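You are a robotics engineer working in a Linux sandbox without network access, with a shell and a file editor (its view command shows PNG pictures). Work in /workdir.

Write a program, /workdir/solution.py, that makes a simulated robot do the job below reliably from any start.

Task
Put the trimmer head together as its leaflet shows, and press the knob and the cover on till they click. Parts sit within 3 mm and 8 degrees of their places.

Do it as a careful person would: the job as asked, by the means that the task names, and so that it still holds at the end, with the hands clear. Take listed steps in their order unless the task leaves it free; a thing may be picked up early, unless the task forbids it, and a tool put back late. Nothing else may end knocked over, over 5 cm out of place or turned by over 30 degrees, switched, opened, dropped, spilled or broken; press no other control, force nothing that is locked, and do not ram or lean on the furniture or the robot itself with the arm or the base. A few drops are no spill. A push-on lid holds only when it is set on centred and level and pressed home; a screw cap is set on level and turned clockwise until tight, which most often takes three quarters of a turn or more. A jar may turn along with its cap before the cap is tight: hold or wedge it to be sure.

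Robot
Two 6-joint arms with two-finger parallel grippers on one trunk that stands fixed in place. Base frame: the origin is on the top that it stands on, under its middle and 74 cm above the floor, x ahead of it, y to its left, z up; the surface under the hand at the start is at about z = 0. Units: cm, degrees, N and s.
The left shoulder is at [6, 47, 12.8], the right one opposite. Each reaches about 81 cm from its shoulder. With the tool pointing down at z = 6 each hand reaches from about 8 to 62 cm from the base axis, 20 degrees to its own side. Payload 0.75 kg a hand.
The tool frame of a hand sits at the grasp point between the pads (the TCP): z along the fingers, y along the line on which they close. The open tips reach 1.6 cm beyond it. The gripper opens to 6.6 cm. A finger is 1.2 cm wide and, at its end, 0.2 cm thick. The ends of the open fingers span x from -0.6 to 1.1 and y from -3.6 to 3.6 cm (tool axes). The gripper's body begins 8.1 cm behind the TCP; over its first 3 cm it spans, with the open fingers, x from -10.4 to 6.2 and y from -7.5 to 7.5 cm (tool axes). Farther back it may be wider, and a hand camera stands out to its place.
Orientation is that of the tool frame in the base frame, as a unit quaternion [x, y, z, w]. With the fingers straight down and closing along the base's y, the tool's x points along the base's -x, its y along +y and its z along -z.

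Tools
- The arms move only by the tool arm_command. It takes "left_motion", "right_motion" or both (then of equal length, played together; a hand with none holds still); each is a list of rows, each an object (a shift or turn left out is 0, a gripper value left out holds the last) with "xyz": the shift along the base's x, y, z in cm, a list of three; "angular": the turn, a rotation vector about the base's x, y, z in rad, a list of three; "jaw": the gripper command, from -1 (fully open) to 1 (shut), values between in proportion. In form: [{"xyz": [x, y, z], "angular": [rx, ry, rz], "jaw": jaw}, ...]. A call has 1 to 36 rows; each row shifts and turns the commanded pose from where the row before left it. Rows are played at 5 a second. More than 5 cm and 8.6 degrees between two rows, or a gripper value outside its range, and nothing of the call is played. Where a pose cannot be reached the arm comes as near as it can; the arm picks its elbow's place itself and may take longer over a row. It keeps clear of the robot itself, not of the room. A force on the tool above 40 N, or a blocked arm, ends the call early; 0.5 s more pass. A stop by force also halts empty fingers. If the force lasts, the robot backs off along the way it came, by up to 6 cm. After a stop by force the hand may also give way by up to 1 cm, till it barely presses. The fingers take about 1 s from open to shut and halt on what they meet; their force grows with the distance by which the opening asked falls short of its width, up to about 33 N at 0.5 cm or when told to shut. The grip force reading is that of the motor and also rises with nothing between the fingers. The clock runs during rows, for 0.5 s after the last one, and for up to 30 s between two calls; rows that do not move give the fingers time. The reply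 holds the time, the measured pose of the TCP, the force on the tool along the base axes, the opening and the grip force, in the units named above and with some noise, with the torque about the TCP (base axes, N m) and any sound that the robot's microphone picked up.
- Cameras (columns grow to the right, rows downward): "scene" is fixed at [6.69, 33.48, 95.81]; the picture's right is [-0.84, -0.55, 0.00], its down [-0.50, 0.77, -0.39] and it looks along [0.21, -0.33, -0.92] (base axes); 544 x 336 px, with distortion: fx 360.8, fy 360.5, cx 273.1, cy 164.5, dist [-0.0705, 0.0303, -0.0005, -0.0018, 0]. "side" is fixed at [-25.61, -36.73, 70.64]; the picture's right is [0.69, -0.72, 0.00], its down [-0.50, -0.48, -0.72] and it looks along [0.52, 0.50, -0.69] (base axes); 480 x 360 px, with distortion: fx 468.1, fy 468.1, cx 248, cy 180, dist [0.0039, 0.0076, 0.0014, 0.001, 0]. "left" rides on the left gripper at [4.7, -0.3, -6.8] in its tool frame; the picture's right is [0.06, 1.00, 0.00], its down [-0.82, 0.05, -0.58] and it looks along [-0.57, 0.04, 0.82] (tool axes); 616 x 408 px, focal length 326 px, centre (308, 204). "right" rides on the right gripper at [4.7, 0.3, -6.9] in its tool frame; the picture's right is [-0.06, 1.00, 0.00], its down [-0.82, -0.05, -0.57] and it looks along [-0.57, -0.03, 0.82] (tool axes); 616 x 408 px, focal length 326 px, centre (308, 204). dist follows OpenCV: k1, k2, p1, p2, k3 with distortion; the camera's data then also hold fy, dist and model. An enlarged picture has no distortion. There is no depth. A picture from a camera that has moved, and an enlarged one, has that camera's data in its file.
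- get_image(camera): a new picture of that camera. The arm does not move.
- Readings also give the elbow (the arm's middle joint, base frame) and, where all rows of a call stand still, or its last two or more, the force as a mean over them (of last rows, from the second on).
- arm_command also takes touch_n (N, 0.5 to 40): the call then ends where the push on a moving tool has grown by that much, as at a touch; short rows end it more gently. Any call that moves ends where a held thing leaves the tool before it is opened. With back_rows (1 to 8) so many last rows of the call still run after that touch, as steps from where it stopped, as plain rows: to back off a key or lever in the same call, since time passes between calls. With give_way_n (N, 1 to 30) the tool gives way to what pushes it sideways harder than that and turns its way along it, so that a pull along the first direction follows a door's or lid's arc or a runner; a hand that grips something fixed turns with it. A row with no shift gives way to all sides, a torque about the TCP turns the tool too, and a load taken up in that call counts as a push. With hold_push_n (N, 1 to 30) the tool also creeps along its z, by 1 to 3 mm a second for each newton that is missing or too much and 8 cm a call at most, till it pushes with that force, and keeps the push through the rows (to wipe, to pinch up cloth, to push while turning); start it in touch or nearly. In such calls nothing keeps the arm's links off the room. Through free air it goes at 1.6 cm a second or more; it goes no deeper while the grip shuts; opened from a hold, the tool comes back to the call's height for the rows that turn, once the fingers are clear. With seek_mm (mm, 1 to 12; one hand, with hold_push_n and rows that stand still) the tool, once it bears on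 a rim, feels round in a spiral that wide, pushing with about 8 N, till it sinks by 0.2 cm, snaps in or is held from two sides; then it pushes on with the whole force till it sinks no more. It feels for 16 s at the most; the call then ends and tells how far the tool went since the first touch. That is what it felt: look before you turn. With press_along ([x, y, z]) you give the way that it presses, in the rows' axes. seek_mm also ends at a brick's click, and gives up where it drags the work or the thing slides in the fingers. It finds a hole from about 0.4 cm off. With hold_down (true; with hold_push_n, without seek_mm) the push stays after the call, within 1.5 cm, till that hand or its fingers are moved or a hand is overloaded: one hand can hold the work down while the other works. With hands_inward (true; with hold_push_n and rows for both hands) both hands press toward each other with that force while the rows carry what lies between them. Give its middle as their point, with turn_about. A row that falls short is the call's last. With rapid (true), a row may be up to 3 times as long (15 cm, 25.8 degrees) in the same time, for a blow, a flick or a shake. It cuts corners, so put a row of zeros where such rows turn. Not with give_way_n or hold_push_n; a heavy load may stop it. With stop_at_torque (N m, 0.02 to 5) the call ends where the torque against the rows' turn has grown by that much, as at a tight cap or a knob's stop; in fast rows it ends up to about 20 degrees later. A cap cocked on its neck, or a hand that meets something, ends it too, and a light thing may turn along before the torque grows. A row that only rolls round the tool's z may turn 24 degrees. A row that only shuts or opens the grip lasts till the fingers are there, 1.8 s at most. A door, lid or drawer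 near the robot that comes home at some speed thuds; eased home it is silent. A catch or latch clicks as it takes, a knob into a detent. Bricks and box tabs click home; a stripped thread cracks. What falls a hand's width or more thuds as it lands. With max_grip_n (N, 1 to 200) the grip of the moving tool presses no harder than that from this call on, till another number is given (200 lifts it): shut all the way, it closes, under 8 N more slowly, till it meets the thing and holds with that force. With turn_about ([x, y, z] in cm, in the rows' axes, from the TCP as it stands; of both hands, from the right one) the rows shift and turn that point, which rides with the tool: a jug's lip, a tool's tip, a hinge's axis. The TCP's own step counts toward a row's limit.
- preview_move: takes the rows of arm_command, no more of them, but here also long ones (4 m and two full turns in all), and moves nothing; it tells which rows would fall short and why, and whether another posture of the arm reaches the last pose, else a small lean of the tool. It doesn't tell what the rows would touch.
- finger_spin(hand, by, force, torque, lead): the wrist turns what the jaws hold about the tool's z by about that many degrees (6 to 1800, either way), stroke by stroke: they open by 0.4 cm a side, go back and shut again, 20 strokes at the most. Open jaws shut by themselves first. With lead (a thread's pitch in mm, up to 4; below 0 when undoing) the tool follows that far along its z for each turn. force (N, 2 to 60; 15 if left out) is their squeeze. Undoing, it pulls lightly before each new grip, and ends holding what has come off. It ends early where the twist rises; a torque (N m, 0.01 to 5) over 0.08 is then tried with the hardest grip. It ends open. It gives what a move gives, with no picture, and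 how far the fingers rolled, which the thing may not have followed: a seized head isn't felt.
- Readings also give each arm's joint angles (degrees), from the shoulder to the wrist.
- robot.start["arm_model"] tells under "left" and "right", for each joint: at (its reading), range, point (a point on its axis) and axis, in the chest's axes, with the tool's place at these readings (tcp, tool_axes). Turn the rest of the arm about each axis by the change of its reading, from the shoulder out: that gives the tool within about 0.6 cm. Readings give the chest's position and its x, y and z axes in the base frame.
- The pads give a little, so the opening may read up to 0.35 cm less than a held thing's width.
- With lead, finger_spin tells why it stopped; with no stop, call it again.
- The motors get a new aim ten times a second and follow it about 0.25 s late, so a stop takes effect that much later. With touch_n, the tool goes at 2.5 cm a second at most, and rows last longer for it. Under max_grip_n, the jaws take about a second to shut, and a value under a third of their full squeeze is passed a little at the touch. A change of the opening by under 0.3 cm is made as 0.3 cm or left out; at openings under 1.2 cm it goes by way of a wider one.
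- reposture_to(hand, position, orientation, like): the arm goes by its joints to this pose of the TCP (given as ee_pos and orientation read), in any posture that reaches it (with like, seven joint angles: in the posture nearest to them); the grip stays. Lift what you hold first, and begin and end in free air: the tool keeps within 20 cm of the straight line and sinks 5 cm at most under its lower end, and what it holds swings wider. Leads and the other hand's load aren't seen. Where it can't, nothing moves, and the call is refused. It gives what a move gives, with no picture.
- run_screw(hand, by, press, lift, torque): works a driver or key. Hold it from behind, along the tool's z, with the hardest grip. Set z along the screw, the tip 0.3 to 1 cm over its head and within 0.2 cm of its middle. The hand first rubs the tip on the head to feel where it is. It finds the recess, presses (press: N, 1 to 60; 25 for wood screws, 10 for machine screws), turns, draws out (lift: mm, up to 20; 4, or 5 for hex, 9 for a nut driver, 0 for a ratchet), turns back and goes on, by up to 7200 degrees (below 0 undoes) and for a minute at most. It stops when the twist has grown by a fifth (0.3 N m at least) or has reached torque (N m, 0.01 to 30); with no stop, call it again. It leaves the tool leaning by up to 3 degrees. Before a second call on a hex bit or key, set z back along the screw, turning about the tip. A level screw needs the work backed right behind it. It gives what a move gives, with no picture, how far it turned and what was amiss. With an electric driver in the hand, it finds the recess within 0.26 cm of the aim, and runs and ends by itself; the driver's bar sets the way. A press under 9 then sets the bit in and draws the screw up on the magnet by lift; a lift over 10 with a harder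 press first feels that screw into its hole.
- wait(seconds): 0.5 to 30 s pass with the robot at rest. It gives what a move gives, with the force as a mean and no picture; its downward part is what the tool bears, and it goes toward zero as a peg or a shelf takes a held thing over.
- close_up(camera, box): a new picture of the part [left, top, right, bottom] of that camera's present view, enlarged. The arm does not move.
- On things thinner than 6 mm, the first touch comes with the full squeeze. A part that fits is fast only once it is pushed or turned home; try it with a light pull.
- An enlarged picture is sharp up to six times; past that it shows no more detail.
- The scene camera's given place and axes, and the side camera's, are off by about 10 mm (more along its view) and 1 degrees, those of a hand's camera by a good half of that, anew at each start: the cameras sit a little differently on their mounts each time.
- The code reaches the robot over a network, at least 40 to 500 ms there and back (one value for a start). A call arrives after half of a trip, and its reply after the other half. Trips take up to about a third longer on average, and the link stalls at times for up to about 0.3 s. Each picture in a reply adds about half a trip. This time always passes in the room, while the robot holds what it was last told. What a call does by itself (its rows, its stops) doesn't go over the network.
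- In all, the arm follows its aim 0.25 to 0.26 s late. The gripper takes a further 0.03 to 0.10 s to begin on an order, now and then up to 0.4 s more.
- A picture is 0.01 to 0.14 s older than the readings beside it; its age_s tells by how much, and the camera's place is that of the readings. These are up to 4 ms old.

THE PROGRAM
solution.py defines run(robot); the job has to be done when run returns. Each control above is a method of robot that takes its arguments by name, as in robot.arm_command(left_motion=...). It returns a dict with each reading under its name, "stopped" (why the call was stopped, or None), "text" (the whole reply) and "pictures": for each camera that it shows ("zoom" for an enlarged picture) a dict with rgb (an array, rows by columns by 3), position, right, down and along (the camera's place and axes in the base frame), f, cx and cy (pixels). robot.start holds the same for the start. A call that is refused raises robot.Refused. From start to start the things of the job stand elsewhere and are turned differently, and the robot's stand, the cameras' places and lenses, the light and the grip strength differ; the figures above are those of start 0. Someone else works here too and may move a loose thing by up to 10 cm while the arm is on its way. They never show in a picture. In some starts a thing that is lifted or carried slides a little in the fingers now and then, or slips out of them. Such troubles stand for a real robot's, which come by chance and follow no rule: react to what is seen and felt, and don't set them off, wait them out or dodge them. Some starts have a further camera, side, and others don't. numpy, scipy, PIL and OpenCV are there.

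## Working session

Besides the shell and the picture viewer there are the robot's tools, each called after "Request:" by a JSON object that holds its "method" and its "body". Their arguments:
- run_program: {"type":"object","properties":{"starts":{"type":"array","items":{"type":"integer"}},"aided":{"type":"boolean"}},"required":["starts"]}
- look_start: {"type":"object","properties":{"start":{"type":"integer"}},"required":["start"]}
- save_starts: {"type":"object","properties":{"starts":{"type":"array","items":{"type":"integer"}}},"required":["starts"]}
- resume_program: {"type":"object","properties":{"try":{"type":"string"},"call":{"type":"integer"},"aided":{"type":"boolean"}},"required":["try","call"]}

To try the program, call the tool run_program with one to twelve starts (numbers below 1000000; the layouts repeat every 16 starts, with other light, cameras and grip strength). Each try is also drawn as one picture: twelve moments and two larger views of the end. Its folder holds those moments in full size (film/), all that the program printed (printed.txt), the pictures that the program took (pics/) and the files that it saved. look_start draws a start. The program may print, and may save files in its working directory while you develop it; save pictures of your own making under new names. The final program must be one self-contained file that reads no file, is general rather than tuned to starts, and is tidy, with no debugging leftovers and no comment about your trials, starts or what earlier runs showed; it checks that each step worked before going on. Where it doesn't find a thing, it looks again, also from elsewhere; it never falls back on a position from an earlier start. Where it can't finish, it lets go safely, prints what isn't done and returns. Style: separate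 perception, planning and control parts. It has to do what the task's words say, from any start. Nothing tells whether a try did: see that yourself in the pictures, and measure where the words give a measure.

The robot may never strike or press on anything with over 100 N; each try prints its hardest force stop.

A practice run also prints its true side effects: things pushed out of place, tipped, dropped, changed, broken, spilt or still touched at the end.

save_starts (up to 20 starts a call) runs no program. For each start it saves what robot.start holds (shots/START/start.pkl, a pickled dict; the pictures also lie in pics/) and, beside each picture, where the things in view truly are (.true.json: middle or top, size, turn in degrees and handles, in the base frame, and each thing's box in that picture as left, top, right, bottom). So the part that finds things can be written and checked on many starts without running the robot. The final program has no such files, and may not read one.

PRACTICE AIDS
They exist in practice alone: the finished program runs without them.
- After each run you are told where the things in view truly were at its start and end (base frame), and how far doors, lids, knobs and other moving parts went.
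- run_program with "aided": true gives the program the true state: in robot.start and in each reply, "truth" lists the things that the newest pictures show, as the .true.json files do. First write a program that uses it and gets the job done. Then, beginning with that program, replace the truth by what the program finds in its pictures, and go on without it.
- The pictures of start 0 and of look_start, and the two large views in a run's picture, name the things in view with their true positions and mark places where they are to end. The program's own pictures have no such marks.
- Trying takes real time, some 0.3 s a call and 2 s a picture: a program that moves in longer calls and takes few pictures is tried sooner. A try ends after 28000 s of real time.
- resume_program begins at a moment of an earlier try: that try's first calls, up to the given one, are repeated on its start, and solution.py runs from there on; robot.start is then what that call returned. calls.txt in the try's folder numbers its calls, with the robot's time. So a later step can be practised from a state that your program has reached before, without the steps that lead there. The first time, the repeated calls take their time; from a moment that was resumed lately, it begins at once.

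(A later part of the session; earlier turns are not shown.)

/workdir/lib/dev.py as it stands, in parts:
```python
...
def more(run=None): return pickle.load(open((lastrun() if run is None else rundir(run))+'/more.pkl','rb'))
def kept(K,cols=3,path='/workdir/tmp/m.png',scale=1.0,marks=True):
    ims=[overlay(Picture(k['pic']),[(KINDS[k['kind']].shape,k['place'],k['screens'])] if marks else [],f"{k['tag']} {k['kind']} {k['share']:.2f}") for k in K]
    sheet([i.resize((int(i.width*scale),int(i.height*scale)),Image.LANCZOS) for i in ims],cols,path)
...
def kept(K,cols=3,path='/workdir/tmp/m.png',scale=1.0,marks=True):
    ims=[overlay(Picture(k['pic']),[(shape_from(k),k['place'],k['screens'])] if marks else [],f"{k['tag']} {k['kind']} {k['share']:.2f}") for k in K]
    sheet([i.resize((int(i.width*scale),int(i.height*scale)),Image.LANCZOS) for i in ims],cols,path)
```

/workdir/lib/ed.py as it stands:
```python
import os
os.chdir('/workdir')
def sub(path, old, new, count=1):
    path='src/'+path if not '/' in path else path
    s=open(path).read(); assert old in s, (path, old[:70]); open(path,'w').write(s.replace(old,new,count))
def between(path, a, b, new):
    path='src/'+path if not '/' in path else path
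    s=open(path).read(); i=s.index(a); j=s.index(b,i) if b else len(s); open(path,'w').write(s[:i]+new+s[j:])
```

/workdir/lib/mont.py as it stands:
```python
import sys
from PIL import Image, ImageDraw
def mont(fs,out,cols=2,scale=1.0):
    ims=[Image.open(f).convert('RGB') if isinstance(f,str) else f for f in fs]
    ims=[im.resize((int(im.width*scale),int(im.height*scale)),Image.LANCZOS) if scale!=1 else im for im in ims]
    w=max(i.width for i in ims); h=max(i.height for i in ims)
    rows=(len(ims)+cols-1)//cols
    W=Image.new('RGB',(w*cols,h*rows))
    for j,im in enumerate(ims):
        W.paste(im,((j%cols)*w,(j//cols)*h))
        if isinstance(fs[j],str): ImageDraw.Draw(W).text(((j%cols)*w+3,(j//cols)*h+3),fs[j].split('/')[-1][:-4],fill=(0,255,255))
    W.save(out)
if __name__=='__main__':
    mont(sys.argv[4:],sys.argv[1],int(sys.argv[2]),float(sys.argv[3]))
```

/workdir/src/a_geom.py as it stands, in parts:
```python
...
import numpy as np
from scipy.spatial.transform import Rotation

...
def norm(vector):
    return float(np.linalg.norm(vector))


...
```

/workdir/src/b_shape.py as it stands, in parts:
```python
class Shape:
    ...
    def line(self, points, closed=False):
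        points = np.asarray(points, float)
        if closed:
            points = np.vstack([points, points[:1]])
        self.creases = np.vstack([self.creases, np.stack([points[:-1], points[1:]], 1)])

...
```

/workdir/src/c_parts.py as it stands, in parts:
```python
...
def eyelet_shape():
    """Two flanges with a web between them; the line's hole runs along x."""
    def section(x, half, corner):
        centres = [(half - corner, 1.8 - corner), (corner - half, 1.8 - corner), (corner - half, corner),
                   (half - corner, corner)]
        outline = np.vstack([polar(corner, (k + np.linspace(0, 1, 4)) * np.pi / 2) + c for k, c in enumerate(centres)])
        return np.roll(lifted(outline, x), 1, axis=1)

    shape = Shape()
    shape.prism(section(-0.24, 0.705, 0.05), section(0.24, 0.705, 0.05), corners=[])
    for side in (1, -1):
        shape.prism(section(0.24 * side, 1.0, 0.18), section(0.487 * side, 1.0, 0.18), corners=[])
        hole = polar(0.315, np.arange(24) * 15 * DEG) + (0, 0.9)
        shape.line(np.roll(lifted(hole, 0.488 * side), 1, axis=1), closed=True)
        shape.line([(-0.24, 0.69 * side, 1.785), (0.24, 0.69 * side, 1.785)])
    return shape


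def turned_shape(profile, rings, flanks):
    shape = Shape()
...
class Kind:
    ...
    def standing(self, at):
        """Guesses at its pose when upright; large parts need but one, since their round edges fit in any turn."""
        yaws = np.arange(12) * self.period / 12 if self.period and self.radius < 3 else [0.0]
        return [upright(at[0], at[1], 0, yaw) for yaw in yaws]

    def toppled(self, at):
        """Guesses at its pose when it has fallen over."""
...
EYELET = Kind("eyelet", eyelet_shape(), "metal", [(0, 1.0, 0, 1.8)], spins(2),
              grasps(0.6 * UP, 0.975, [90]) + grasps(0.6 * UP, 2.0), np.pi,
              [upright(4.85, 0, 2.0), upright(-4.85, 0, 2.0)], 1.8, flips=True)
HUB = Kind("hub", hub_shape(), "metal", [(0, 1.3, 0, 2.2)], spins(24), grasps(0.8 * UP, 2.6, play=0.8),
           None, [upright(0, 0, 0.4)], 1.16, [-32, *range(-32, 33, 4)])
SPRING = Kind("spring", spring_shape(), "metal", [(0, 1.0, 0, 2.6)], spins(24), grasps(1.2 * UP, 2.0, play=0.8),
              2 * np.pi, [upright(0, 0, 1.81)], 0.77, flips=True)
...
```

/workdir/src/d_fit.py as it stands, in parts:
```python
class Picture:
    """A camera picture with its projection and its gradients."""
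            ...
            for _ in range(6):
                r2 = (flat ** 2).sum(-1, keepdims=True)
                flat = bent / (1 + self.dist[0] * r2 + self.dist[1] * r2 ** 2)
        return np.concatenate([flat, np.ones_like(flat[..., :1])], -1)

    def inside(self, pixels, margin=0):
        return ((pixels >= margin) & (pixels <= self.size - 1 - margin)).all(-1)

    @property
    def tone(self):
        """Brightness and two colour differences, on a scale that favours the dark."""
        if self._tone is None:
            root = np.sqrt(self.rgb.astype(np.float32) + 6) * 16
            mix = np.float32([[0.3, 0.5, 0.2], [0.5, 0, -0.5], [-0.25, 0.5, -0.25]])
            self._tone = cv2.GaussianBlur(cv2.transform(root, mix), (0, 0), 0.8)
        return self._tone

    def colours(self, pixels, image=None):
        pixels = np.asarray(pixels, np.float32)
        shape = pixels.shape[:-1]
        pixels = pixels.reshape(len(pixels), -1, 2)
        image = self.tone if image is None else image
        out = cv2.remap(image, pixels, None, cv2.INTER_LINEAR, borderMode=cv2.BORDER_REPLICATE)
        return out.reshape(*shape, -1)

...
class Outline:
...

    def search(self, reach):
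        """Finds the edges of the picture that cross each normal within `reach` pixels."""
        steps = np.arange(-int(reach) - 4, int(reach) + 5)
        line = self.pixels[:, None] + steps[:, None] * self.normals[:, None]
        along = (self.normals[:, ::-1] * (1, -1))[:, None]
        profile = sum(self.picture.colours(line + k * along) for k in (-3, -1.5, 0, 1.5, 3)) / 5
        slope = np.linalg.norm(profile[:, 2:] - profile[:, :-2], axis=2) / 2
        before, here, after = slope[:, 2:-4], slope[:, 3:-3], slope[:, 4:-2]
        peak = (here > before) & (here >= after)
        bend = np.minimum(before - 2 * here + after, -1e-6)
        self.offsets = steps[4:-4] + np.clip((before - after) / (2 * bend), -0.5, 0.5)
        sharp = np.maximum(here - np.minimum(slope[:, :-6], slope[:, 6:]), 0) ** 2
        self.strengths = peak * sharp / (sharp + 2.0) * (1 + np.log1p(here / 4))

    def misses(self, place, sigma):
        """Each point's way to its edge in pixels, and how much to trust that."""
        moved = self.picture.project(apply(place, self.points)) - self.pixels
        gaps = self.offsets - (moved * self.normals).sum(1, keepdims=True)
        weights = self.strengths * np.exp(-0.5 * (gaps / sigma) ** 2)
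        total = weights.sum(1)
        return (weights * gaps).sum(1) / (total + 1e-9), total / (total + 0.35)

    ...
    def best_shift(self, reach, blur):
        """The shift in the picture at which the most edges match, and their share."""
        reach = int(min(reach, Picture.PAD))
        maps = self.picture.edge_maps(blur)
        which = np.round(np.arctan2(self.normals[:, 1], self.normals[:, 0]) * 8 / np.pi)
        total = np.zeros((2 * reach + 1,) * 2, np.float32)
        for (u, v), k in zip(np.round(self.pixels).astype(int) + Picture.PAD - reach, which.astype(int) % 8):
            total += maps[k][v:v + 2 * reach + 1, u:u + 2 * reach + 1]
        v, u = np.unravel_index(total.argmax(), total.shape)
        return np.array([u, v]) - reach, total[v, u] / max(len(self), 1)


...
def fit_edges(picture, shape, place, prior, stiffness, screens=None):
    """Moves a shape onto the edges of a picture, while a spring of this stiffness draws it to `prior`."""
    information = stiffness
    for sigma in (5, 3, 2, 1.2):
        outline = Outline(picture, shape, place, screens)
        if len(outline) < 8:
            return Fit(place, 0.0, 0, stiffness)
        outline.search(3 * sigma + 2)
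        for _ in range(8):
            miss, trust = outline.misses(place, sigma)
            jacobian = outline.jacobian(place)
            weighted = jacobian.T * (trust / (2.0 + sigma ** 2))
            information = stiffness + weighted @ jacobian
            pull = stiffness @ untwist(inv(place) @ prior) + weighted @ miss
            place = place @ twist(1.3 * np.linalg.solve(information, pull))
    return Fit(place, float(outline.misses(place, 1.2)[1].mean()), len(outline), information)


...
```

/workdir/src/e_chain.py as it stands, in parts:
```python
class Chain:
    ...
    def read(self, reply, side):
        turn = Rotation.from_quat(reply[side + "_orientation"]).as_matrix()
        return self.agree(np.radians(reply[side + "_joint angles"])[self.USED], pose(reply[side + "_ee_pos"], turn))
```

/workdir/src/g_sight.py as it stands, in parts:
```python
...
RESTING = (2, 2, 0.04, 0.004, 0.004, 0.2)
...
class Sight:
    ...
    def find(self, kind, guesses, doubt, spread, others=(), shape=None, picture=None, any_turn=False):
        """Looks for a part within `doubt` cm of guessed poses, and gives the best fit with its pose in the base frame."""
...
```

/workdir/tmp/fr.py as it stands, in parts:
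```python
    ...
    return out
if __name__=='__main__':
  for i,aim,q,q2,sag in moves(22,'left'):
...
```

View /workdir/tmp/m.png

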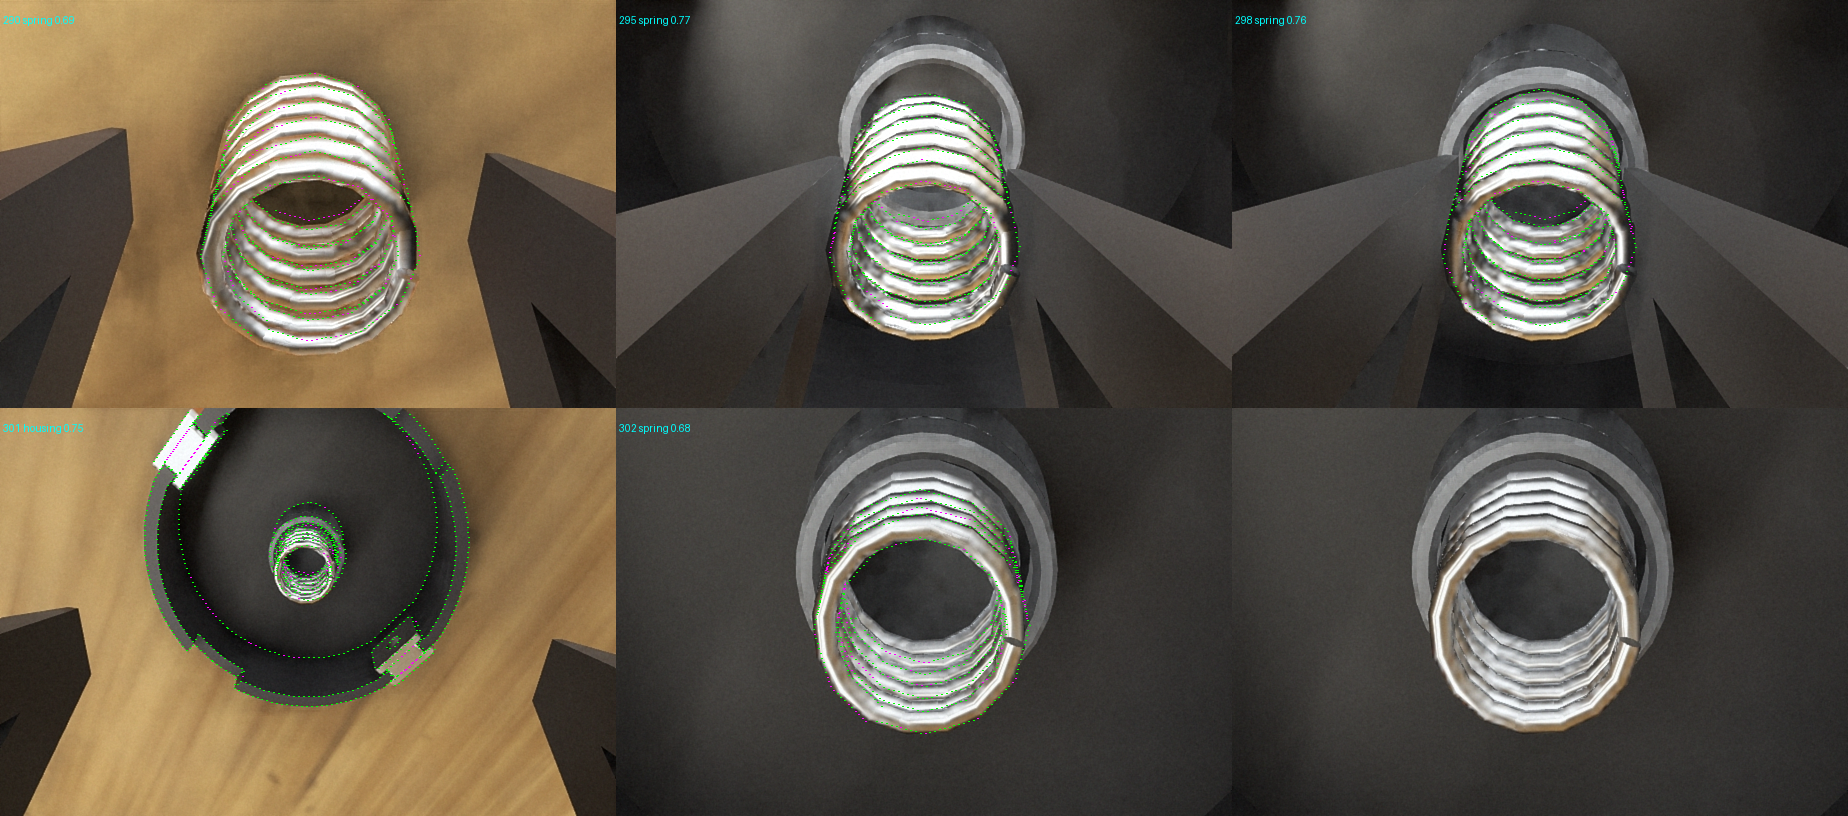

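```bash
cd /workdir && for s in 0 4 7 8; do echo == $s; awk '/SCAN/{f=1} /TAKE/{f=0} f' runs/025_start$s/notes.txt | grep find | awk '$6>0.55' | cut -c1-120 | awk '!seen[$4 $5 int($9) int($10)]++' | head -28; done
```

```text
== 0
[59]   find#12 l hub REST 0.79 n364 at [23.06  3.44 -0.05] yaw 0.0 d [ 0.06  0.19 -0.05] [ 0.1 -0.2  0. ]
[61]   find#25 l spring REST 0.76 n448 at [29.25  9.39 -0.04] yaw -140.6 d [-0.5   0.14 -0.04] [   0.1    0.2 -140.6]
[62]   find#26 l knob REST 0.77 n311 at [ 43.93 -10.22  -0.1 ] yaw 0.0 d [ 0.68 -0.47 -0.1 ] [-0.1 -0.3  0. ]
[66]   find#36 l eyelet REST 0.73 n187 at [38.81 20.49 -0.01] yaw 9.1 d [-0.19  0.24 -0.01] [-0.  -0.1  9.1]
[69]   find#57 l spool REST 0.80 n529 at [20.9  29.78  0.03] yaw -0.0 d [0.15 0.03 0.03] [ 0.1 -0.1 -0. ]
[73]   find#58 r eyelet REST 0.73 n186 at [16.27 15.12 -0.01] yaw 44.5 d [ 0.02 -0.63 -0.01] [ 0.  -0.1 44.5]
[74]   find#61 r cover REST 0.85 n439 at [ 14.85 -13.38  -0.08] yaw -37.5 d [ 0.1  -0.13 -0.08] [ -0.1  -0.1 -37.5]
[400]   find#152 r housing REST 0.79 n1030 at [32.29 -1.48 -0.03] yaw 99.8 d [-0.46 -0.48 -0.03] [-0.2  0.1 99.8]
== 4
[59]   find#12 l hub REST 0.75 n356 at [38.54 -2.45 -0.03] yaw 0.0 d [ 0.04  0.05 -0.03] [-0.3 -0.1  0. ]
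[61]   find#29 l eyelet PROP 0.60 n196 at [ 52.45 -17.63   0.98] yaw 115.0 d [ 0.85 -2.13  0.49] [-28.9  16.8 113.5]
[62]   find#32 l knob REST 0.78 n304 at [ 18.42 -18.41  -0.06] yaw -0.0 d [-0.58 -0.91 -0.06] [-0.3  0.2 -0. ]
[65]   find#33 l eyelet REST 0.66 n174 at [32.12 18.84 -0.02] yaw 127.6 d [ 0.37 -0.16 -0.02] [  0.1  -0.  127.6]
[65]   find#35 l spring REST 0.74 n433 at [31.85 19.18  0.  ] yaw -80.5 d [0.1  0.18 0.  ] [ -0.1  -0.2 -80.5]
[68]   find#54 l spool REST 0.82 n529 at [22.   33.1   0.01] yaw -0.0 d [ 0.   -0.15  0.01] [-0.2 -0.  -0. ]
[72]   find#55 r eyelet REST 0.78 n143 at [39.18  3.22 -0.  ] yaw 12.5 d [ 0.18 -0.53 -0.  ] [-0.  -0.1 12.5]
[73]   find#58 r cover REST 0.84 n539 at [ 53.58 -19.85  -0.02] yaw -112.9 d [ 0.08 -0.1  -0.02] [   0.1   -0.  -112.9]
[141]   find#89 r eyelet PROP 0.61 n264 at [ 33.22 -29.34   0.33] yaw 77.0 d [-0.88 -0.34 -0.16] [  4.7 -25.8  87. ]
[149]   find#99 r hub PROP 0.59 n187 at [ 34.13 -21.23   1.75] yaw 179.6 d [ 0.38  0.52 -0.43] [115.   -0.4 138.1]
[182]   find#162 r eyelet PROP 0.63 n238 at [ 31.97 -27.12   1.24] yaw 6.6 d [-0.63 -0.87  0.76] [  7.1 -10.4   0.1]
[238]   find#249 l eyelet REST 0.60 n168 at [16.77  0.87 -0.01] yaw 161.3 d [ 0.02  0.12 -0.01] [ -0.   -0.  161.3]
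[238]   find#252 l eyelet PROP 0.63 n174 at [16.78  0.84 -0.12] yaw 161.4 d [ 0.03  0.09 -0.52] [ -0.5  -0.  161.4]
[412]   find#312 l eyelet REST 0.75 n27 at [29.21 -4.6   0.  ] yaw 13.9 d [-1.29 -0.35  0.  ] [ 0.  -0.  13.9]
[412]   find#313 l hub REST 0.73 n52 at [28.27 -3.72 -0.  ] yaw 0.0 d [-2.23  0.53 -0.  ] [ 0. -0.  0.]
[412]   find#314 l spring REST 0.76 n63 at [28.64 -3.97  0.  ] yaw -151.2 d [-1.86  0.28  0.  ] [  -0.    -0.1 -151.2]
[419]   find#348 r eyelet PROP 0.63 n217 at [ 32.97 -28.15   0.91] yaw 77.5 d [ 0.37 -1.9   0.42] [-10.   -9.3  89.5]
[426]   find#360 l eyelet REST 0.59 n33 at [-5.71 12.21  0.  ] yaw 85.2 d [-0.96 -1.29  0.  ] [ 0.   0.  85.2]
[426]   find#363 l eyelet PROP 0.90 n64 at [-4.84 12.55  1.48] yaw 84.8 d [-0.09 -0.95  1.08] [-10.7  14.   84.2]
[426]   find#367 l hub PROP 0.85 n88 at [-4.5  10.81  1.69] yaw 84.4 d [ 0.25 -2.69 -0.49] [ 54.  -59.6  72.6]
[430]   find#375 r eyelet PROP 0.61 n152 at [ -6.06 -22.47   0.98] yaw -2.6 d [-0.41  1.28  0.5 ] [-2.1 37.5  0.5]
[431]   find#378 r eyelet REST 0.91 n17 at [ -6.6  -12.12   0.  ] yaw 72.3 d [-2.1  -1.12  0.  ] [-0.   0.  72.3]
[431]   find#380 r spring REST 0.88 n11 at [ -4.08 -13.38   0.  ] yaw 147.9 d [ 0.42 -2.38  0.  ] [ -0.    0.  147.9]
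[440]   find#405 r eyelet PROP 0.63 n211 at [ 34.34 -18.41   0.46] yaw 15.6 d [ 0.24  0.34 -0.02] [15.5  1.2 -0.1]
[440]   find#406 r hub PROP 0.76 n151 at [ 33.92 -18.43  -1.43] yaw 0.4 d [-1.08  0.32 -3.61] [  0.3 -88.8   0.3]
[455]   find#458 l spring PROP 0.68 n66 at [-6.57 37.32  2.35] yaw 167.2 d [-1.32 -1.43  1.95] [ 29.7  23.8 163.1]
[481]   find#462 l eyelet REST 0.58 n47 at [30.    1.36 -0.  ] yaw 74.8 d [-0.25  1.86 -0.  ] [-0.  -0.  74.8]
[482]   find#471 l eyelet REST 0.64 n26 at [29.26 -3.15 -0.  ] yaw 33.2 d [-1.49 -0.4  -0.  ] [ 0.  -0.  33.2]
== 7
[76]   find#17 l hub REST 0.79 n352 at [46.67 10.12 -0.03] yaw -0.0 d [-0.08  0.12 -0.03] [-0.  -0.4 -0. ]
[77]   find#21 l spring REST 0.69 n428 at [36.49 15.52 -0.04] yaw -24.8 d [ 0.49  0.27 -0.04] [ -0.2  -0.2 -24.8]
[77]   find#22 l eyelet PROP 0.60 n206 at [35.98 15.32 -1.31] yaw 14.4 d [-0.02  0.07 -1.71] [ -0.4 -11.5  14.3]
[77]   find#24 l spring PROP 0.70 n426 at [36.41 15.48 -0.23] yaw 122.1 d [ 0.41  0.23 -0.63] [ -1.2   0.  122. ]
[77]   find#25 l eyelet PROP 0.59 n238 at [35.86 14.42 -0.92] yaw 94.5 d [ 0.76 -0.83 -1.41] [-5.8  4.4 95.1]
[77]   find#27 l spring PROP 0.57 n431 at [34.42 14.66 -1.59] yaw -84.8 d [-0.28 -0.59 -2.58] [-111.7  -28.1   20.5]
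[78]   find#28 l knob REST 0.78 n320 at [34.94  6.8  -0.07] yaw 0.0 d [-0.81 -0.7  -0.07] [-0.3 -0.1  0. ]
[86]   find#74 l spool REST 0.80 n520 at [22.62 43.09  0.14] yaw -0.0 d [ 0.12 -0.16  0.14] [ 0.2 -0.1 -0. ]
[90]   find#76 r hub REST 0.76 n233 at [43.63  4.11 -0.05] yaw 0.0 d [ 0.88  1.36 -0.05] [-0.1  0.2  0. ]
[95]   find#114 r cover REST 0.80 n452 at [ 29.11 -24.59  -0.08] yaw 103.2 d [-0.14 -0.09 -0.08] [ -1.8   2.4 103.2]
[104]   find#158 r hub PROP 0.67 n203 at [ 36.23 -62.32   4.78] yaw 91.4 d [ 0.98 -0.32  2.6 ] [ 66.2 -64.6  72.8]
[111]   find#202 r eyelet PROP 0.58 n176 at [ 44.96 -61.44  -1.14] yaw 62.3 d [ 1.61  0.56 -1.63] [ 88.9 -17.5 -25.3]
[111]   find#203 r hub PROP 0.58 n157 at [ 45.88 -64.08  -0.76] yaw 63.4 d [ 1.63 -2.08 -2.94] [ 49.1 -79.5  49.4]
[115]   find#238 r eyelet PROP 0.60 n244 at [ 42.11 -61.35   0.67] yaw -9.0 d [1.01 0.15 0.18] [-14.5 -24.6   3.7]
[127]   find#280 l eyelet PROP 0.59 n77 at [ 34.51 -16.89   1.27] yaw 12.2 d [-1.24  0.36  0.87] [ 0.7  3.6 12.2]
[127]   find#284 l hub PROP 0.58 n136 at [ 37.33 -18.38   1.47] yaw -168.1 d [ 1.58 -1.13 -0.71] [-124.3  -13.  -117.2]
[141]   find#308 r eyelet PROP 0.69 n172 at [ 51.26 -27.71   1.57] yaw 7.0 d [0.66 0.29 1.09] [  1.4 -35.1   7.5]
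[141]   find#309 r hub PROP 0.61 n163 at [ 52.7  -27.65   1.85] yaw -95.3 d [ 1.2   0.35 -0.33] [-79.8 -72.8 -67.3]
[178]   find#435 l hub PROP 0.60 n152 at [64.32 19.51  1.28] yaw 9.6 d [-0.68 -1.24 -0.9 ] [   8.8 -104.1    2.6]
[181]   find#444 l hub PROP 0.57 n126 at [ 34.03 -17.7    1.04] yaw 13.4 d [-1.72 -0.2  -1.14] [ 10.8 -92.1  10.3]
[186]   find#464 l eyelet REST 0.63 n228 at [18.39 13.1  -0.02] yaw 106.0 d [ 0.14  0.35 -0.02] [  0.    0.1 106. ]
[186]   find#467 l eyelet PROP 0.63 n228 at [18.36 13.04 -0.14] yaw 105.8 d [ 0.11  0.29 -0.54] [  0.5   0.6 105.8]
[186]   find#470 l eyelet PROP 0.57 n205 at [17.57 12.8   0.71] yaw 103.1 d [0.22 0.05 0.23] [87.  12.9 11. ]
== 8
[53]   find#12 r hub REST 0.78 n364 at [21.6  -2.04 -0.06] yaw -0.0 d [-0.15 -0.29 -0.06] [ 0. -0. -0.]
[54]   find#14 r eyelet REST 0.68 n203 at [21.64  5.14 -0.02] yaw 73.5 d [-0.11 -0.11 -0.02] [ 0.  -0.  73.5]
[54]   find#16 r spring REST 0.79 n512 at [21.55  4.8  -0.04] yaw 148.4 d [-0.2  -0.45 -0.04] [ -0.2   0.1 148.4]
[57]   find#35 r eyelet REST 0.78 n212 at [24.27 11.9  -0.02] yaw 61.8 d [ 0.02 -0.6  -0.02] [ 0.2  0.  61.8]
[58]   find#38 r spool REST 0.71 n488 at [42.04 17.29 -0.13] yaw 0.0 d [ 0.04 -0.21 -0.13] [-0.3  0.3  0. ]
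[64]   find#66 r knob REST 0.83 n324 at [ 27.28 -15.06   0.04] yaw -0.0 d [0.03 0.19 0.04] [ 0.1 -0.1 -0. ]
[69]   find#88 r eyelet PROP 0.60 n160 at [53.84 11.14  1.03] yaw 151.2 d [2.09 0.64 0.63] [-19.3  14.6 149.6]
[69]   find#91 r eyelet PROP 0.61 n136 at [53.54 10.89  1.25] yaw 141.5 d [2.69 0.39 0.76] [68.  43.3 53.8]
[69]   find#92 r hub PROP 0.61 n161 at [55.4  10.94  1.52] yaw 156.2 d [ 3.65  0.44 -0.66] [107.9 -22.7 120.1]
[72]   find#112 r cover REST 0.85 n549 at [ 39.85 -14.15  -0.11] yaw -68.6 d [-0.15 -0.15 -0.11] [ -0.2   0.1 -68.6]
[75]   find#116 r eyelet PROP 0.64 n153 at [ 53.26 -18.24   1.37] yaw 4.1 d [-0.99 -0.49  0.97] [ -2.  -16.1   4.1]
[75]   find#117 r hub PROP 0.58 n353 at [ 55.46 -18.62   4.39] yaw -0.0 d [ 1.21 -0.87  3.99] [  6.6 -18.8  -0. ]
[76]   find#125 r eyelet PROP 0.78 n146 at [64.96  7.98  0.81] yaw 146.3 d [-0.54  1.23  0.41] [ -4.9  -7.6 146.1]
[76]   find#129 r hub PROP 0.65 n200 at [67.12  6.23  2.03] yaw 167.4 d [ 1.62 -0.52 -0.15] [127.1 -14.  114.7]
[76]   find#130 r spring PROP 0.57 n292 at [65.79  5.77  1.58] yaw 156.5 d [ 1.59 -0.98  0.59] [ -5.6   7.4 151.8]
[155]   find#150 l eyelet REST 0.56 n196 at [56.21 -5.2   0.  ] yaw 13.7 d [0.71 3.05 0.  ] [-0.  -0.  13.7]
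[155]   find#153 l eyelet PROP 0.60 n199 at [56.01 -4.2   1.5 ] yaw 17.5 d [0.51 4.05 1.1 ] [ 4.9 14.6 17.4]
[155]   find#156 l eyelet PROP 0.67 n200 at [56.05 -1.85  3.56] yaw 6.6 d [1.45 6.4  3.08] [ 73.8 -48.2 -66.6]
[155]   find#157 l hub PROP 0.60 n172 at [54.6  -5.62  1.65] yaw 3.1 d [-0.9   2.63 -0.53] [  2.3 -84.    2.3]
[167]   find#167 r hub PROP 0.56 n147 at [71.04  2.73  3.58] yaw 99.4 d [-0.71 -2.52  1.4 ] [ 67.9 -57.5  79.9]
[168]   find#175 r eyelet PROP 0.67 n202 at [ 54.58 -25.26   3.29] yaw 20.6 d [-1.27  4.24  2.8 ] [ 80.4 -84.8 -53.8]
[193]   find#185 r hub PROP 0.56 n306 at [ 59.61 -27.63   4.86] yaw -0.0 d [ 0.86 -0.88  4.46] [  4.7 -21.1  -0. ]
[194]   find#190 r eyelet REST 0.58 n165 at [71.19 -6.24  0.  ] yaw 62.9 d [-0.56  0.76  0.  ] [ 0.   0.  62.9]
[194]   find#193 r eyelet PROP 0.71 n159 at [70.62 -7.09  0.55] yaw 58.7 d [-1.13 -0.09  0.15] [-20.2  34.2  56.5]
[194]   find#196 r eyelet PROP 0.69 n172 at [70.94 -5.34  0.43] yaw 13.5 d [ 0.09  1.66 -0.05] [ 56.1 -19.  -42.1]
[204]   find#211 r eyelet PROP 0.64 n222 at [ 72.12 -18.72   0.72] yaw 55.5 d [0.37 1.28 0.32] [ -0.3 -12.6  55.3]
```

```bash
cd /workdir && python3 - <<'EOF'
exec(open('/workdir/lib/dev.py').read())
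K4=more('025_start4')['keep'];K7=more('025_start7')['keep'];K8=more('025_start8')['keep'];K0=more('025_start0')['keep']
kept([K4[249],K7[464],K4[55],K0[36],K4[33],K4[29],K4[89],K4[406],K7[308],K8[88],K8[116],K8[125]],4,scale=0.8)
EOF
```

```text
(no output)
```

View /workdir/tmp/m.png

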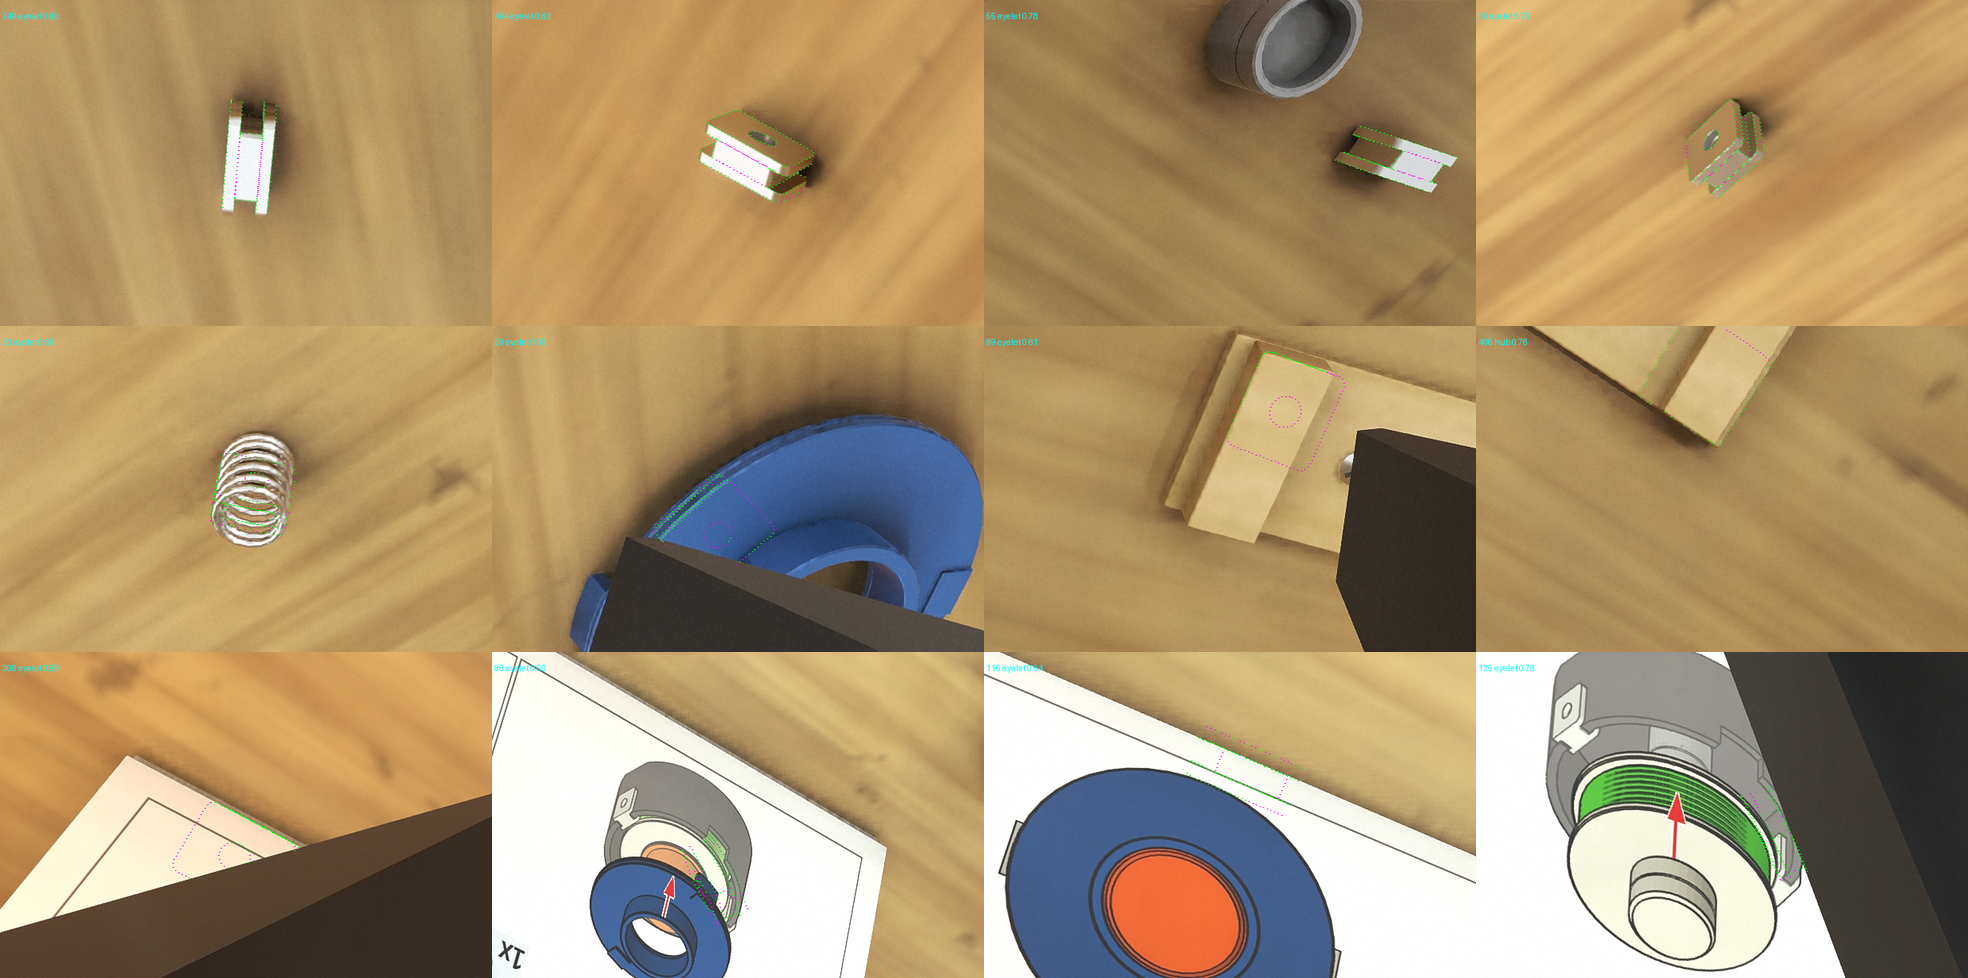

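```bash
cd /workdir && cp -r src tmp/src_bak2 && python3 - <<'EOF'
exec(open('lib/ed.py').read())
sub('b_shape.py','''        shape.line([(-0.24, 0.69 * side, 1.785), (0.24, 0.69 * side, 1.785)])
    return shape''','''        shape.line([(-0.24, 0.69 * side, 1.785), (0.24, 0.69 * side, 1.785)])
    x, y, z = shape.creases.mean(1).T
    flush = (np.abs(x) < 0.3) & (np.abs(y) < 0.1)
    shape.creases = shape.creases[~flush]
    return shape''')
sub('d_fit.py','''    def search(self, reach):
        """Finds the edges''','''    @property
    def weights(self):
        """Each point's share of the outline; edges that fall on one line in the picture count once."""
        apart = cdist(self.pixels, self.pixels, "sqeuclidean").astype(np.float32)
        weights = 1 / np.exp(-apart / 24).sum(1)
        return weights / weights.sum()

    def search(self, reach):
        """Finds the edges''')
sub('d_fit.py','''        for (u, v), k in zip(np.round(self.pixels).astype(int) + Picture.PAD - reach, which.astype(int) % 8):
            total += maps[k][v:v + 2 * reach + 1, u:u + 2 * reach + 1]
        v, u = np.unravel_index(total.argmax(), total.shape)
        return np.array([u, v]) - reach, total[v, u] / max(len(self), 1)''','''        corners = np.round(self.pixels).astype(int) + Picture.PAD - reach
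        for (u, v), k, weight in zip(corners, which.astype(int) % 8, self.weights):
            total += weight * maps[k][v:v + 2 * reach + 1, u:u + 2 * reach + 1]
        v, u = np.unravel_index(total.argmax(), total.shape)
        return np.array([u, v]) - reach, total[v, u]''')
sub('d_fit.py','float(outline.misses(place, 1.2)[1].mean())','float(outline.misses(place, 1.2)[1] @ outline.weights)')
sub('a_geom.py','from scipy.spatial.transform','from scipy.spatial.distance import cdist\nfrom scipy.spatial.transform')
EOF
cat > tmp/ident.py <<'EOF'
import sys,time
exec(open('/workdir/lib/dev.py').read())
class Fake(Sight):
    def __init__(s,k): s.k=k
    eye=property(lambda s:s.k['eye']); tool=property(lambda s:s.k['tool'])
    def screens(s,others=()): return s.k['screens']
def job(a):
    run,i,k=a; s=Fake(k); pic=Picture(k['pic']); point=k['guesses'][0][:3,3]; out=[]
    for kind in (EYELET,HUB,SPRING):
        f=s.find(kind,kind.standing(point),1.5,RESTING,picture=pic); out.append((f.share,f.count))
    for kind in (EYELET,HUB,SPRING):
        f=s.find(kind,kind.toppled(point),1.5,RESTING,picture=pic); out.append((f.share,f.count))
    return run,i,point,out
if __name__=='__main__':
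    from multiprocessing import Pool
    todo=[]
    for run in ('025_start0','025_start4','025_start7','025_start8','022_start8'):
        K=more(run)['keep']; seen=[]
        for i,k in enumerate(K):
            if k['kind']=='eyelet' and len(k['guesses'])==12 and k['spread']==RESTING:
                p=np.r_[k['guesses'][0][:2,3],k['eye'][:3,3]/3]
                if all(norm(p-q)>1.5 for q in seen): seen.append(p); todo.append((run,i,k))
    print(len(todo))
    for run,i,p,out in Pool(4).imap(job,todo):
        if max(o[0] for o in out)>0.48: print(run,i,p[:2],' '.join(f'{s:.2f}/{n:<4d}' for s,n in out))
EOF
nproc; time OMP_NUM_THREADS=1 python3 tmp/ident.py
```

```text
2
145
025_start0 11 [23.    3.25] 0.32/169  0.79/364  0.37/459  0.45/265  0.80/159  0.28/488 
025_start0 23 [29.75  9.25] 0.55/223  0.43/359  0.76/448  0.65/257  0.43/222  0.50/489 
025_start0 36 [39.   20.25] 0.73/187  0.26/265  0.31/410  0.59/182  0.33/220  0.30/416 
025_start0 58 [16.25 15.75] 0.73/186  0.25/250  0.31/403  0.60/188  0.38/159  0.31/315 
025_start4 11 [38.5 -2.5] 0.40/229  0.75/356  0.40/513  0.45/257  0.82/161  0.35/495 
025_start4 33 [31.75 19.  ] 0.66/174  0.49/274  0.74/433  0.73/206  0.62/159  0.70/434 
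025_start4 55 [39.    3.75] 0.78/143  0.22/267  0.29/484  0.74/119  0.45/89   0.35/344 
025_start4 249 [16.75  0.75] 0.60/168  0.20/362  0.29/460  0.62/143  0.36/117  0.24/423 
025_start4 312 [30.5  -4.25] 0.75/27   0.73/52   0.75/50   0.76/30   0.68/43   0.68/50  
025_start4 333 [ 47.75 -19.  ] 0.40/219  0.28/278  0.28/390  0.60/24   0.27/197  0.30/310 
025_start4 342 [ 33.5  -26.25] 0.28/221  0.22/369  0.25/472  0.44/234  0.50/115  0.21/383 
025_start4 360 [-4.75 13.5 ] 0.59/33   0.22/96   0.24/85   0.59/29   0.32/79   0.26/133 
025_start4 378 [ -4.5 -11. ] 0.91/17   0.16/226  0.88/11   0.90/15   0.39/75   0.27/46  
025_start4 381 [31. -3.] 0.56/57   0.33/208  0.28/248  0.43/69   0.33/105  0.33/147 
025_start4 399 [ 35.   -18.75] 0.46/182  0.26/316  0.24/431  0.57/241  0.73/152  0.25/482 
025_start4 462 [30.25 -0.5 ] 0.58/47   0.29/160  0.28/196  0.36/70   0.32/88   0.18/167 
025_start4 471 [30.75 -2.75] 0.64/26   0.25/152  0.74/16   0.51/30   0.33/65   0.21/71  
025_start4 483 [32.  -3.5] 0.41/23   0.14/171  0.24/150  0.72/20   0.33/64   0.18/168 
025_start4 603 [ 35.   -28.75] 0.38/197  0.30/298  0.25/436  0.49/213  0.66/82   0.24/474 
025_start4 612 [23.75 28.75] 0.59/58   0.38/167  0.57/210  0.67/67   0.49/129  0.48/146 
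025_start4 1095 [ -6.75 -10.  ] 0.91/17   0.58/19   0.90/10   0.91/16   0.89/29   0.90/21  
025_start4 1161 [30.5 -4.5] 0.83/14   0.46/227  0.36/326  0.25/19   0.38/99   0.34/221 
025_start4 1248 [-5.   32.25] 0.90/18   0.20/216  0.21/231  0.35/149  0.38/76   0.18/69  
025_start4 1260 [ 35.   -18.75] 0.41/171  0.29/239  0.28/437  0.55/230  0.46/154  0.29/422 
025_start7 16 [46.75 10.  ] 0.35/148  0.79/352  0.40/448  0.47/259  0.80/153  0.30/436 
025_start7 19 [36.   15.25] 0.55/207  0.42/352  0.69/428  0.57/252  0.39/217  0.50/466 
025_start7 75 [42.75  2.75] 0.39/163  0.76/233  0.35/387  0.39/188  0.81/119  0.35/389 
025_start7 105 [ 25.25 -25.5 ] 0.34/167  0.11/332  0.20/401  0.50/212  0.41/146  0.23/376 
025_start7 115 [ 53.75 -62.  ] 0.49/173  0.23/357  0.18/445  0.49/142  0.43/230  0.27/392 
025_start7 196 [ 44.25 -62.  ] 0.35/199  0.22/330  0.22/489  0.39/242  0.51/185  0.26/378 
025_start7 232 [ 42.  -61.5] 0.31/204  0.25/331  0.22/496  0.38/243  0.52/187  0.25/379 
025_start7 287 [43.5  4. ] 0.39/202  0.78/263  0.32/439  0.43/193  0.83/129  0.32/433 
025_start7 299 [45.    5.75] 0.39/202  0.76/263  0.32/438  0.44/193  0.82/129  0.33/426 
025_start7 311 [ 50.25 -16.25] 0.39/150  0.28/95   0.33/99   0.51/233  0.48/79   0.35/230 
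025_start7 455 [37.   36.25] 0.37/212  0.21/332  0.21/502  0.42/238  0.55/180  0.24/360 
025_start7 464 [18.25 12.75] 0.63/228  0.21/340  0.25/491  0.50/208  0.32/244  0.25/459 
025_start8 11 [21.75 -1.75] 0.39/219  0.78/364  0.40/458  0.50/268  0.83/160  0.31/487 
025_start8 14 [21.75  5.25] 0.68/203  0.46/344  0.79/512  0.70/210  0.54/195  0.62/478 
025_start8 35 [24.25 12.5 ] 0.78/212  0.30/299  0.30/463  0.61/204  0.46/173  0.30/444 
025_start8 39 [ 54.  -24.5] 0.28/246  0.23/288  0.24/509  0.38/192  0.52/100  0.22/391 
025_start8 67 [ 54.5  -24.75] 0.35/245  0.23/284  0.20/530  0.29/257  0.54/89   0.24/486 
025_start8 85 [51.75 10.5 ] 0.53/159  0.38/236  0.38/383  0.51/158  0.61/165  0.39/388 
025_start8 122 [65.5   6.75] 0.67/186  0.42/231  0.54/433  0.73/137  0.60/189  0.54/271 
025_start8 150 [55.5  -8.25] 0.56/196  0.26/288  0.26/464  0.52/184  0.54/193  0.34/356 
025_start8 190 [71.75 -7.  ] 0.58/165  0.41/214  0.45/417  0.58/151  0.61/65   0.47/377 
025_start8 208 [ 71.75 -20.  ] 0.54/220  0.39/342  0.31/535  0.50/213  0.49/197  0.45/492 
022_start8 11 [21.5 -2. ] 0.42/216  0.77/363  0.41/456  0.51/267  0.83/160  0.33/482 
022_start8 14 [21.5   5.25] 0.68/226  0.46/341  0.79/504  0.70/169  0.54/194  0.64/473 
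022_start8 35 [24.25 12.5 ] 0.77/211  0.31/298  0.29/452  0.60/202  0.44/172  0.28/443 
022_start8 39 [ 54.   -24.75] 0.31/244  0.24/255  0.25/510  0.36/238  0.59/85   0.22/402 
022_start8 66 [ 56.5 -25. ] 0.34/194  0.15/278  0.19/508  0.36/192  0.62/81   0.14/345 
022_start8 122 [33.25 29.  ] 0.76/217  0.23/368  0.29/454  0.64/185  0.33/235  0.26/431 
022_start8 211 [65.25  6.5 ] 0.75/130  0.39/234  0.53/427  0.65/153  0.62/192  0.60/423 
022_start8 214 [ 71.75 -16.5 ] 0.50/207  0.36/278  0.36/441  0.54/213  0.58/134  0.36/443 
022_start8 223 [63.75  4.75] 0.66/188  0.51/267  0.56/435  0.66/185  0.56/264  0.55/328 
022_start8 232 [51.   8.5] 0.43/141  0.47/208  0.24/347  0.47/110  0.51/77   0.26/380 
022_start8 250 [ 57.75 -19.75] 0.39/179  0.43/252  0.24/439  0.46/202  0.54/129  0.25/276 Traceback (most recent call last):
  File "<stdin>", line 2, in <module>
  File "<string>", line 5, in sub
AssertionError: ('src/b_shape.py', '        shape.line([(-0.24, 0.69 * side, 1.785), (0.24, 0.69 * side, 1')

real	1m30.457s
user	2m55.763s
sys	0m1.549s
```

```bash
cd /workdir && python3 - <<'EOF'
exec(open('lib/ed.py').read())
sub('c_parts.py','''        shape.line([(-0.24, 0.69 * side, 1.785), (0.24, 0.69 * side, 1.785)])
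    return shape''','''        shape.line([(-0.24, 0.69 * side, 1.785), (0.24, 0.69 * side, 1.785)])
    x, y, _ = shape.creases.mean(1).T
    flush = (np.abs(x) < 0.3) & (np.abs(y) < 0.1)
    shape.creases = shape.creases[~flush]
    return shape''')
sub('d_fit.py','''    def search(self, reach):
        """Finds the edges''','''    @property
    def weights(self):
        """Each point's share of the outline; edges that fall on one line in the picture count once."""
        apart = cdist(self.pixels, self.pixels, "sqeuclidean").astype(np.float32)
        weights = 1 / np.exp(-apart / 24).sum(1)
        return weights / weights.sum()

    def search(self, reach):
        """Finds the edges''')
sub('d_fit.py','''        for (u, v), k in zip(np.round(self.pixels).astype(int) + Picture.PAD - reach, which.astype(int) % 8):
            total += maps[k][v:v + 2 * reach + 1, u:u + 2 * reach + 1]
        v, u = np.unravel_index(total.argmax(), total.shape)
        return np.array([u, v]) - reach, total[v, u] / max(len(self), 1)''','''        corners = np.round(self.pixels).astype(int) + Picture.PAD - reach
        for (u, v), k, weight in zip(corners, which.astype(int) % 8, self.weights):
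            total += weight * maps[k][v:v + 2 * reach + 1, u:u + 2 * reach + 1]
        v, u = np.unravel_index(total.argmax(), total.shape)
        return np.array([u, v]) - reach, total[v, u]''')
sub('d_fit.py','float(outline.misses(place, 1.2)[1].mean())','float(outline.misses(place, 1.2)[1] @ outline.weights)')
sub('a_geom.py','from scipy.spatial.transform','from scipy.spatial.distance import cdist\nfrom scipy.spatial.transform')
EOF
sed -i 's/Pool(4)/Pool(2)/; s/if max(o\[0\] for o in out)>0.48/if max(o[0]*(o[1]>70) for o in out)>0.5/' tmp/ident.py; time OMP_NUM_THREADS=1 python3 tmp/ident.py
```

```text
145
025_start0 11 [23.    3.25] 0.33/150  0.79/364  0.38/462  0.40/198  0.80/159  0.31/471 
025_start0 23 [29.75  9.25] 0.63/151  0.42/359  0.77/434  0.59/193  0.35/222  0.48/489 
025_start0 36 [39.   20.25] 0.79/140  0.26/265  0.29/412  0.52/142  0.29/218  0.28/408 
025_start0 58 [16.25 15.75] 0.82/138  0.25/250  0.29/403  0.56/147  0.33/119  0.31/321 
025_start4 11 [38.5 -2.5] 0.36/162  0.75/356  0.40/514  0.44/201  0.82/161  0.35/483 
025_start4 33 [31.75 19.  ] 0.66/118  0.45/274  0.75/433  0.70/147  0.49/230  0.70/419 
025_start4 55 [39.    3.75] 0.87/117  0.22/267  0.26/488  0.71/103  0.45/91   0.35/343 
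025_start4 249 [16.75  0.75] 0.88/96   0.22/360  0.27/443  0.64/125  0.38/115  0.24/424 
025_start4 312 [30.5  -4.25] 0.85/22   0.71/52   0.77/71   0.78/26   0.69/35   0.68/8   
025_start4 399 [ 35.   -18.75] 0.40/145  0.23/319  0.22/432  0.39/186  0.61/152  0.24/470 
025_start4 603 [ 35.   -28.75] 0.43/129  0.28/299  0.26/430  0.48/133  0.66/82   0.25/473 
025_start4 612 [23.75 28.75] 0.60/58   0.00/0    0.57/222  0.72/48   0.49/119  0.50/144 
025_start7 16 [46.75 10.  ] 0.34/132  0.78/352  0.39/452  0.45/195  0.80/153  0.31/485 
025_start7 19 [36.   15.25] 0.56/146  0.41/352  0.71/427  0.54/171  0.34/204  0.47/463 
025_start7 75 [42.75  2.75] 0.48/140  0.77/233  0.35/401  0.45/146  0.82/119  0.34/390 
025_start7 105 [ 25.25 -25.5 ] 0.56/85   0.11/332  0.17/460  0.31/112  0.29/158  0.22/373 
025_start7 287 [43.5  4. ] 0.40/146  0.78/263  0.32/439  0.45/139  0.83/129  0.33/424 
025_start7 299 [45.    5.75] 0.39/147  0.76/263  0.32/437  0.44/153  0.82/129  0.33/415 
025_start7 464 [18.25 12.75] 0.81/155  0.22/340  0.25/495  0.49/180  0.29/244  0.25/485 
025_start8 11 [21.75 -1.75] 0.38/152  0.77/364  0.38/460  0.47/203  0.82/160  0.32/480 
025_start8 14 [21.75  5.25] 0.64/135  0.46/344  0.78/514  0.72/166  0.43/194  0.64/474 
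025_start8 35 [24.25 12.5 ] 0.82/152  0.28/299  0.28/458  0.55/166  0.35/173  0.29/442 
025_start8 39 [ 54.  -24.5] 0.37/174  0.22/317  0.21/519  0.34/188  0.56/132  0.22/390 
025_start8 67 [ 54.5  -24.75] 0.30/173  0.21/284  0.19/529  0.31/192  0.54/89   0.21/488 
025_start8 85 [51.75 10.5 ] 0.51/126  0.38/236  0.37/383  0.58/117  0.53/165  0.38/311 
025_start8 122 [65.5   6.75] 0.58/129  0.40/231  0.51/425  0.68/86   0.54/172  0.51/289 
025_start8 150 [55.5  -8.25] 0.54/145  0.26/288  0.23/453  0.51/147  0.49/201  0.35/366 
025_start8 190 [71.75 -7.  ] 0.54/103  0.40/214  0.45/413  0.54/93   0.61/65   0.47/382 
025_start8 208 [ 71.75 -20.  ] 0.50/166  0.38/342  0.31/527  0.52/179  0.45/164  0.44/489 
022_start8 11 [21.5 -2. ] 0.37/151  0.76/363  0.39/454  0.44/196  0.83/160  0.33/469 
022_start8 14 [21.5   5.25] 0.63/134  0.46/341  0.78/505  0.70/176  0.45/195  0.63/473 
022_start8 35 [24.25 12.5 ] 0.83/151  0.29/298  0.28/458  0.53/165  0.34/126  0.27/444 
022_start8 39 [ 54.   -24.75] 0.36/171  0.23/314  0.19/503  0.35/142  0.63/99   0.22/415 
022_start8 66 [ 56.5 -25. ] 0.33/139  0.17/278  0.18/508  0.37/142  0.66/89   0.18/302 
022_start8 122 [33.25 29.  ] 0.84/145  0.23/367  0.28/455  0.65/167  0.29/235  0.26/431 
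022_start8 211 [65.25  6.5 ] 0.60/118  0.38/234  0.52/434  0.70/64   0.57/193  0.56/426 
022_start8 214 [ 71.75 -16.5 ] 0.52/148  0.37/278  0.34/452  0.44/163  0.58/134  0.33/443 
022_start8 223 [63.75  4.75] 0.61/144  0.40/242  0.52/435  0.67/144  0.55/249  0.54/325 
022_start8 232 [51.   8.5] 0.33/86   0.45/208  0.28/390  0.48/108  0.50/77   0.26/381 
022_start8 250 [ 57.75 -19.75] 0.26/115  0.45/252  0.24/430  0.33/154  0.53/129  0.25/276 
real	1m34.992s
user	3m4.811s
sys	0m1.158s
```

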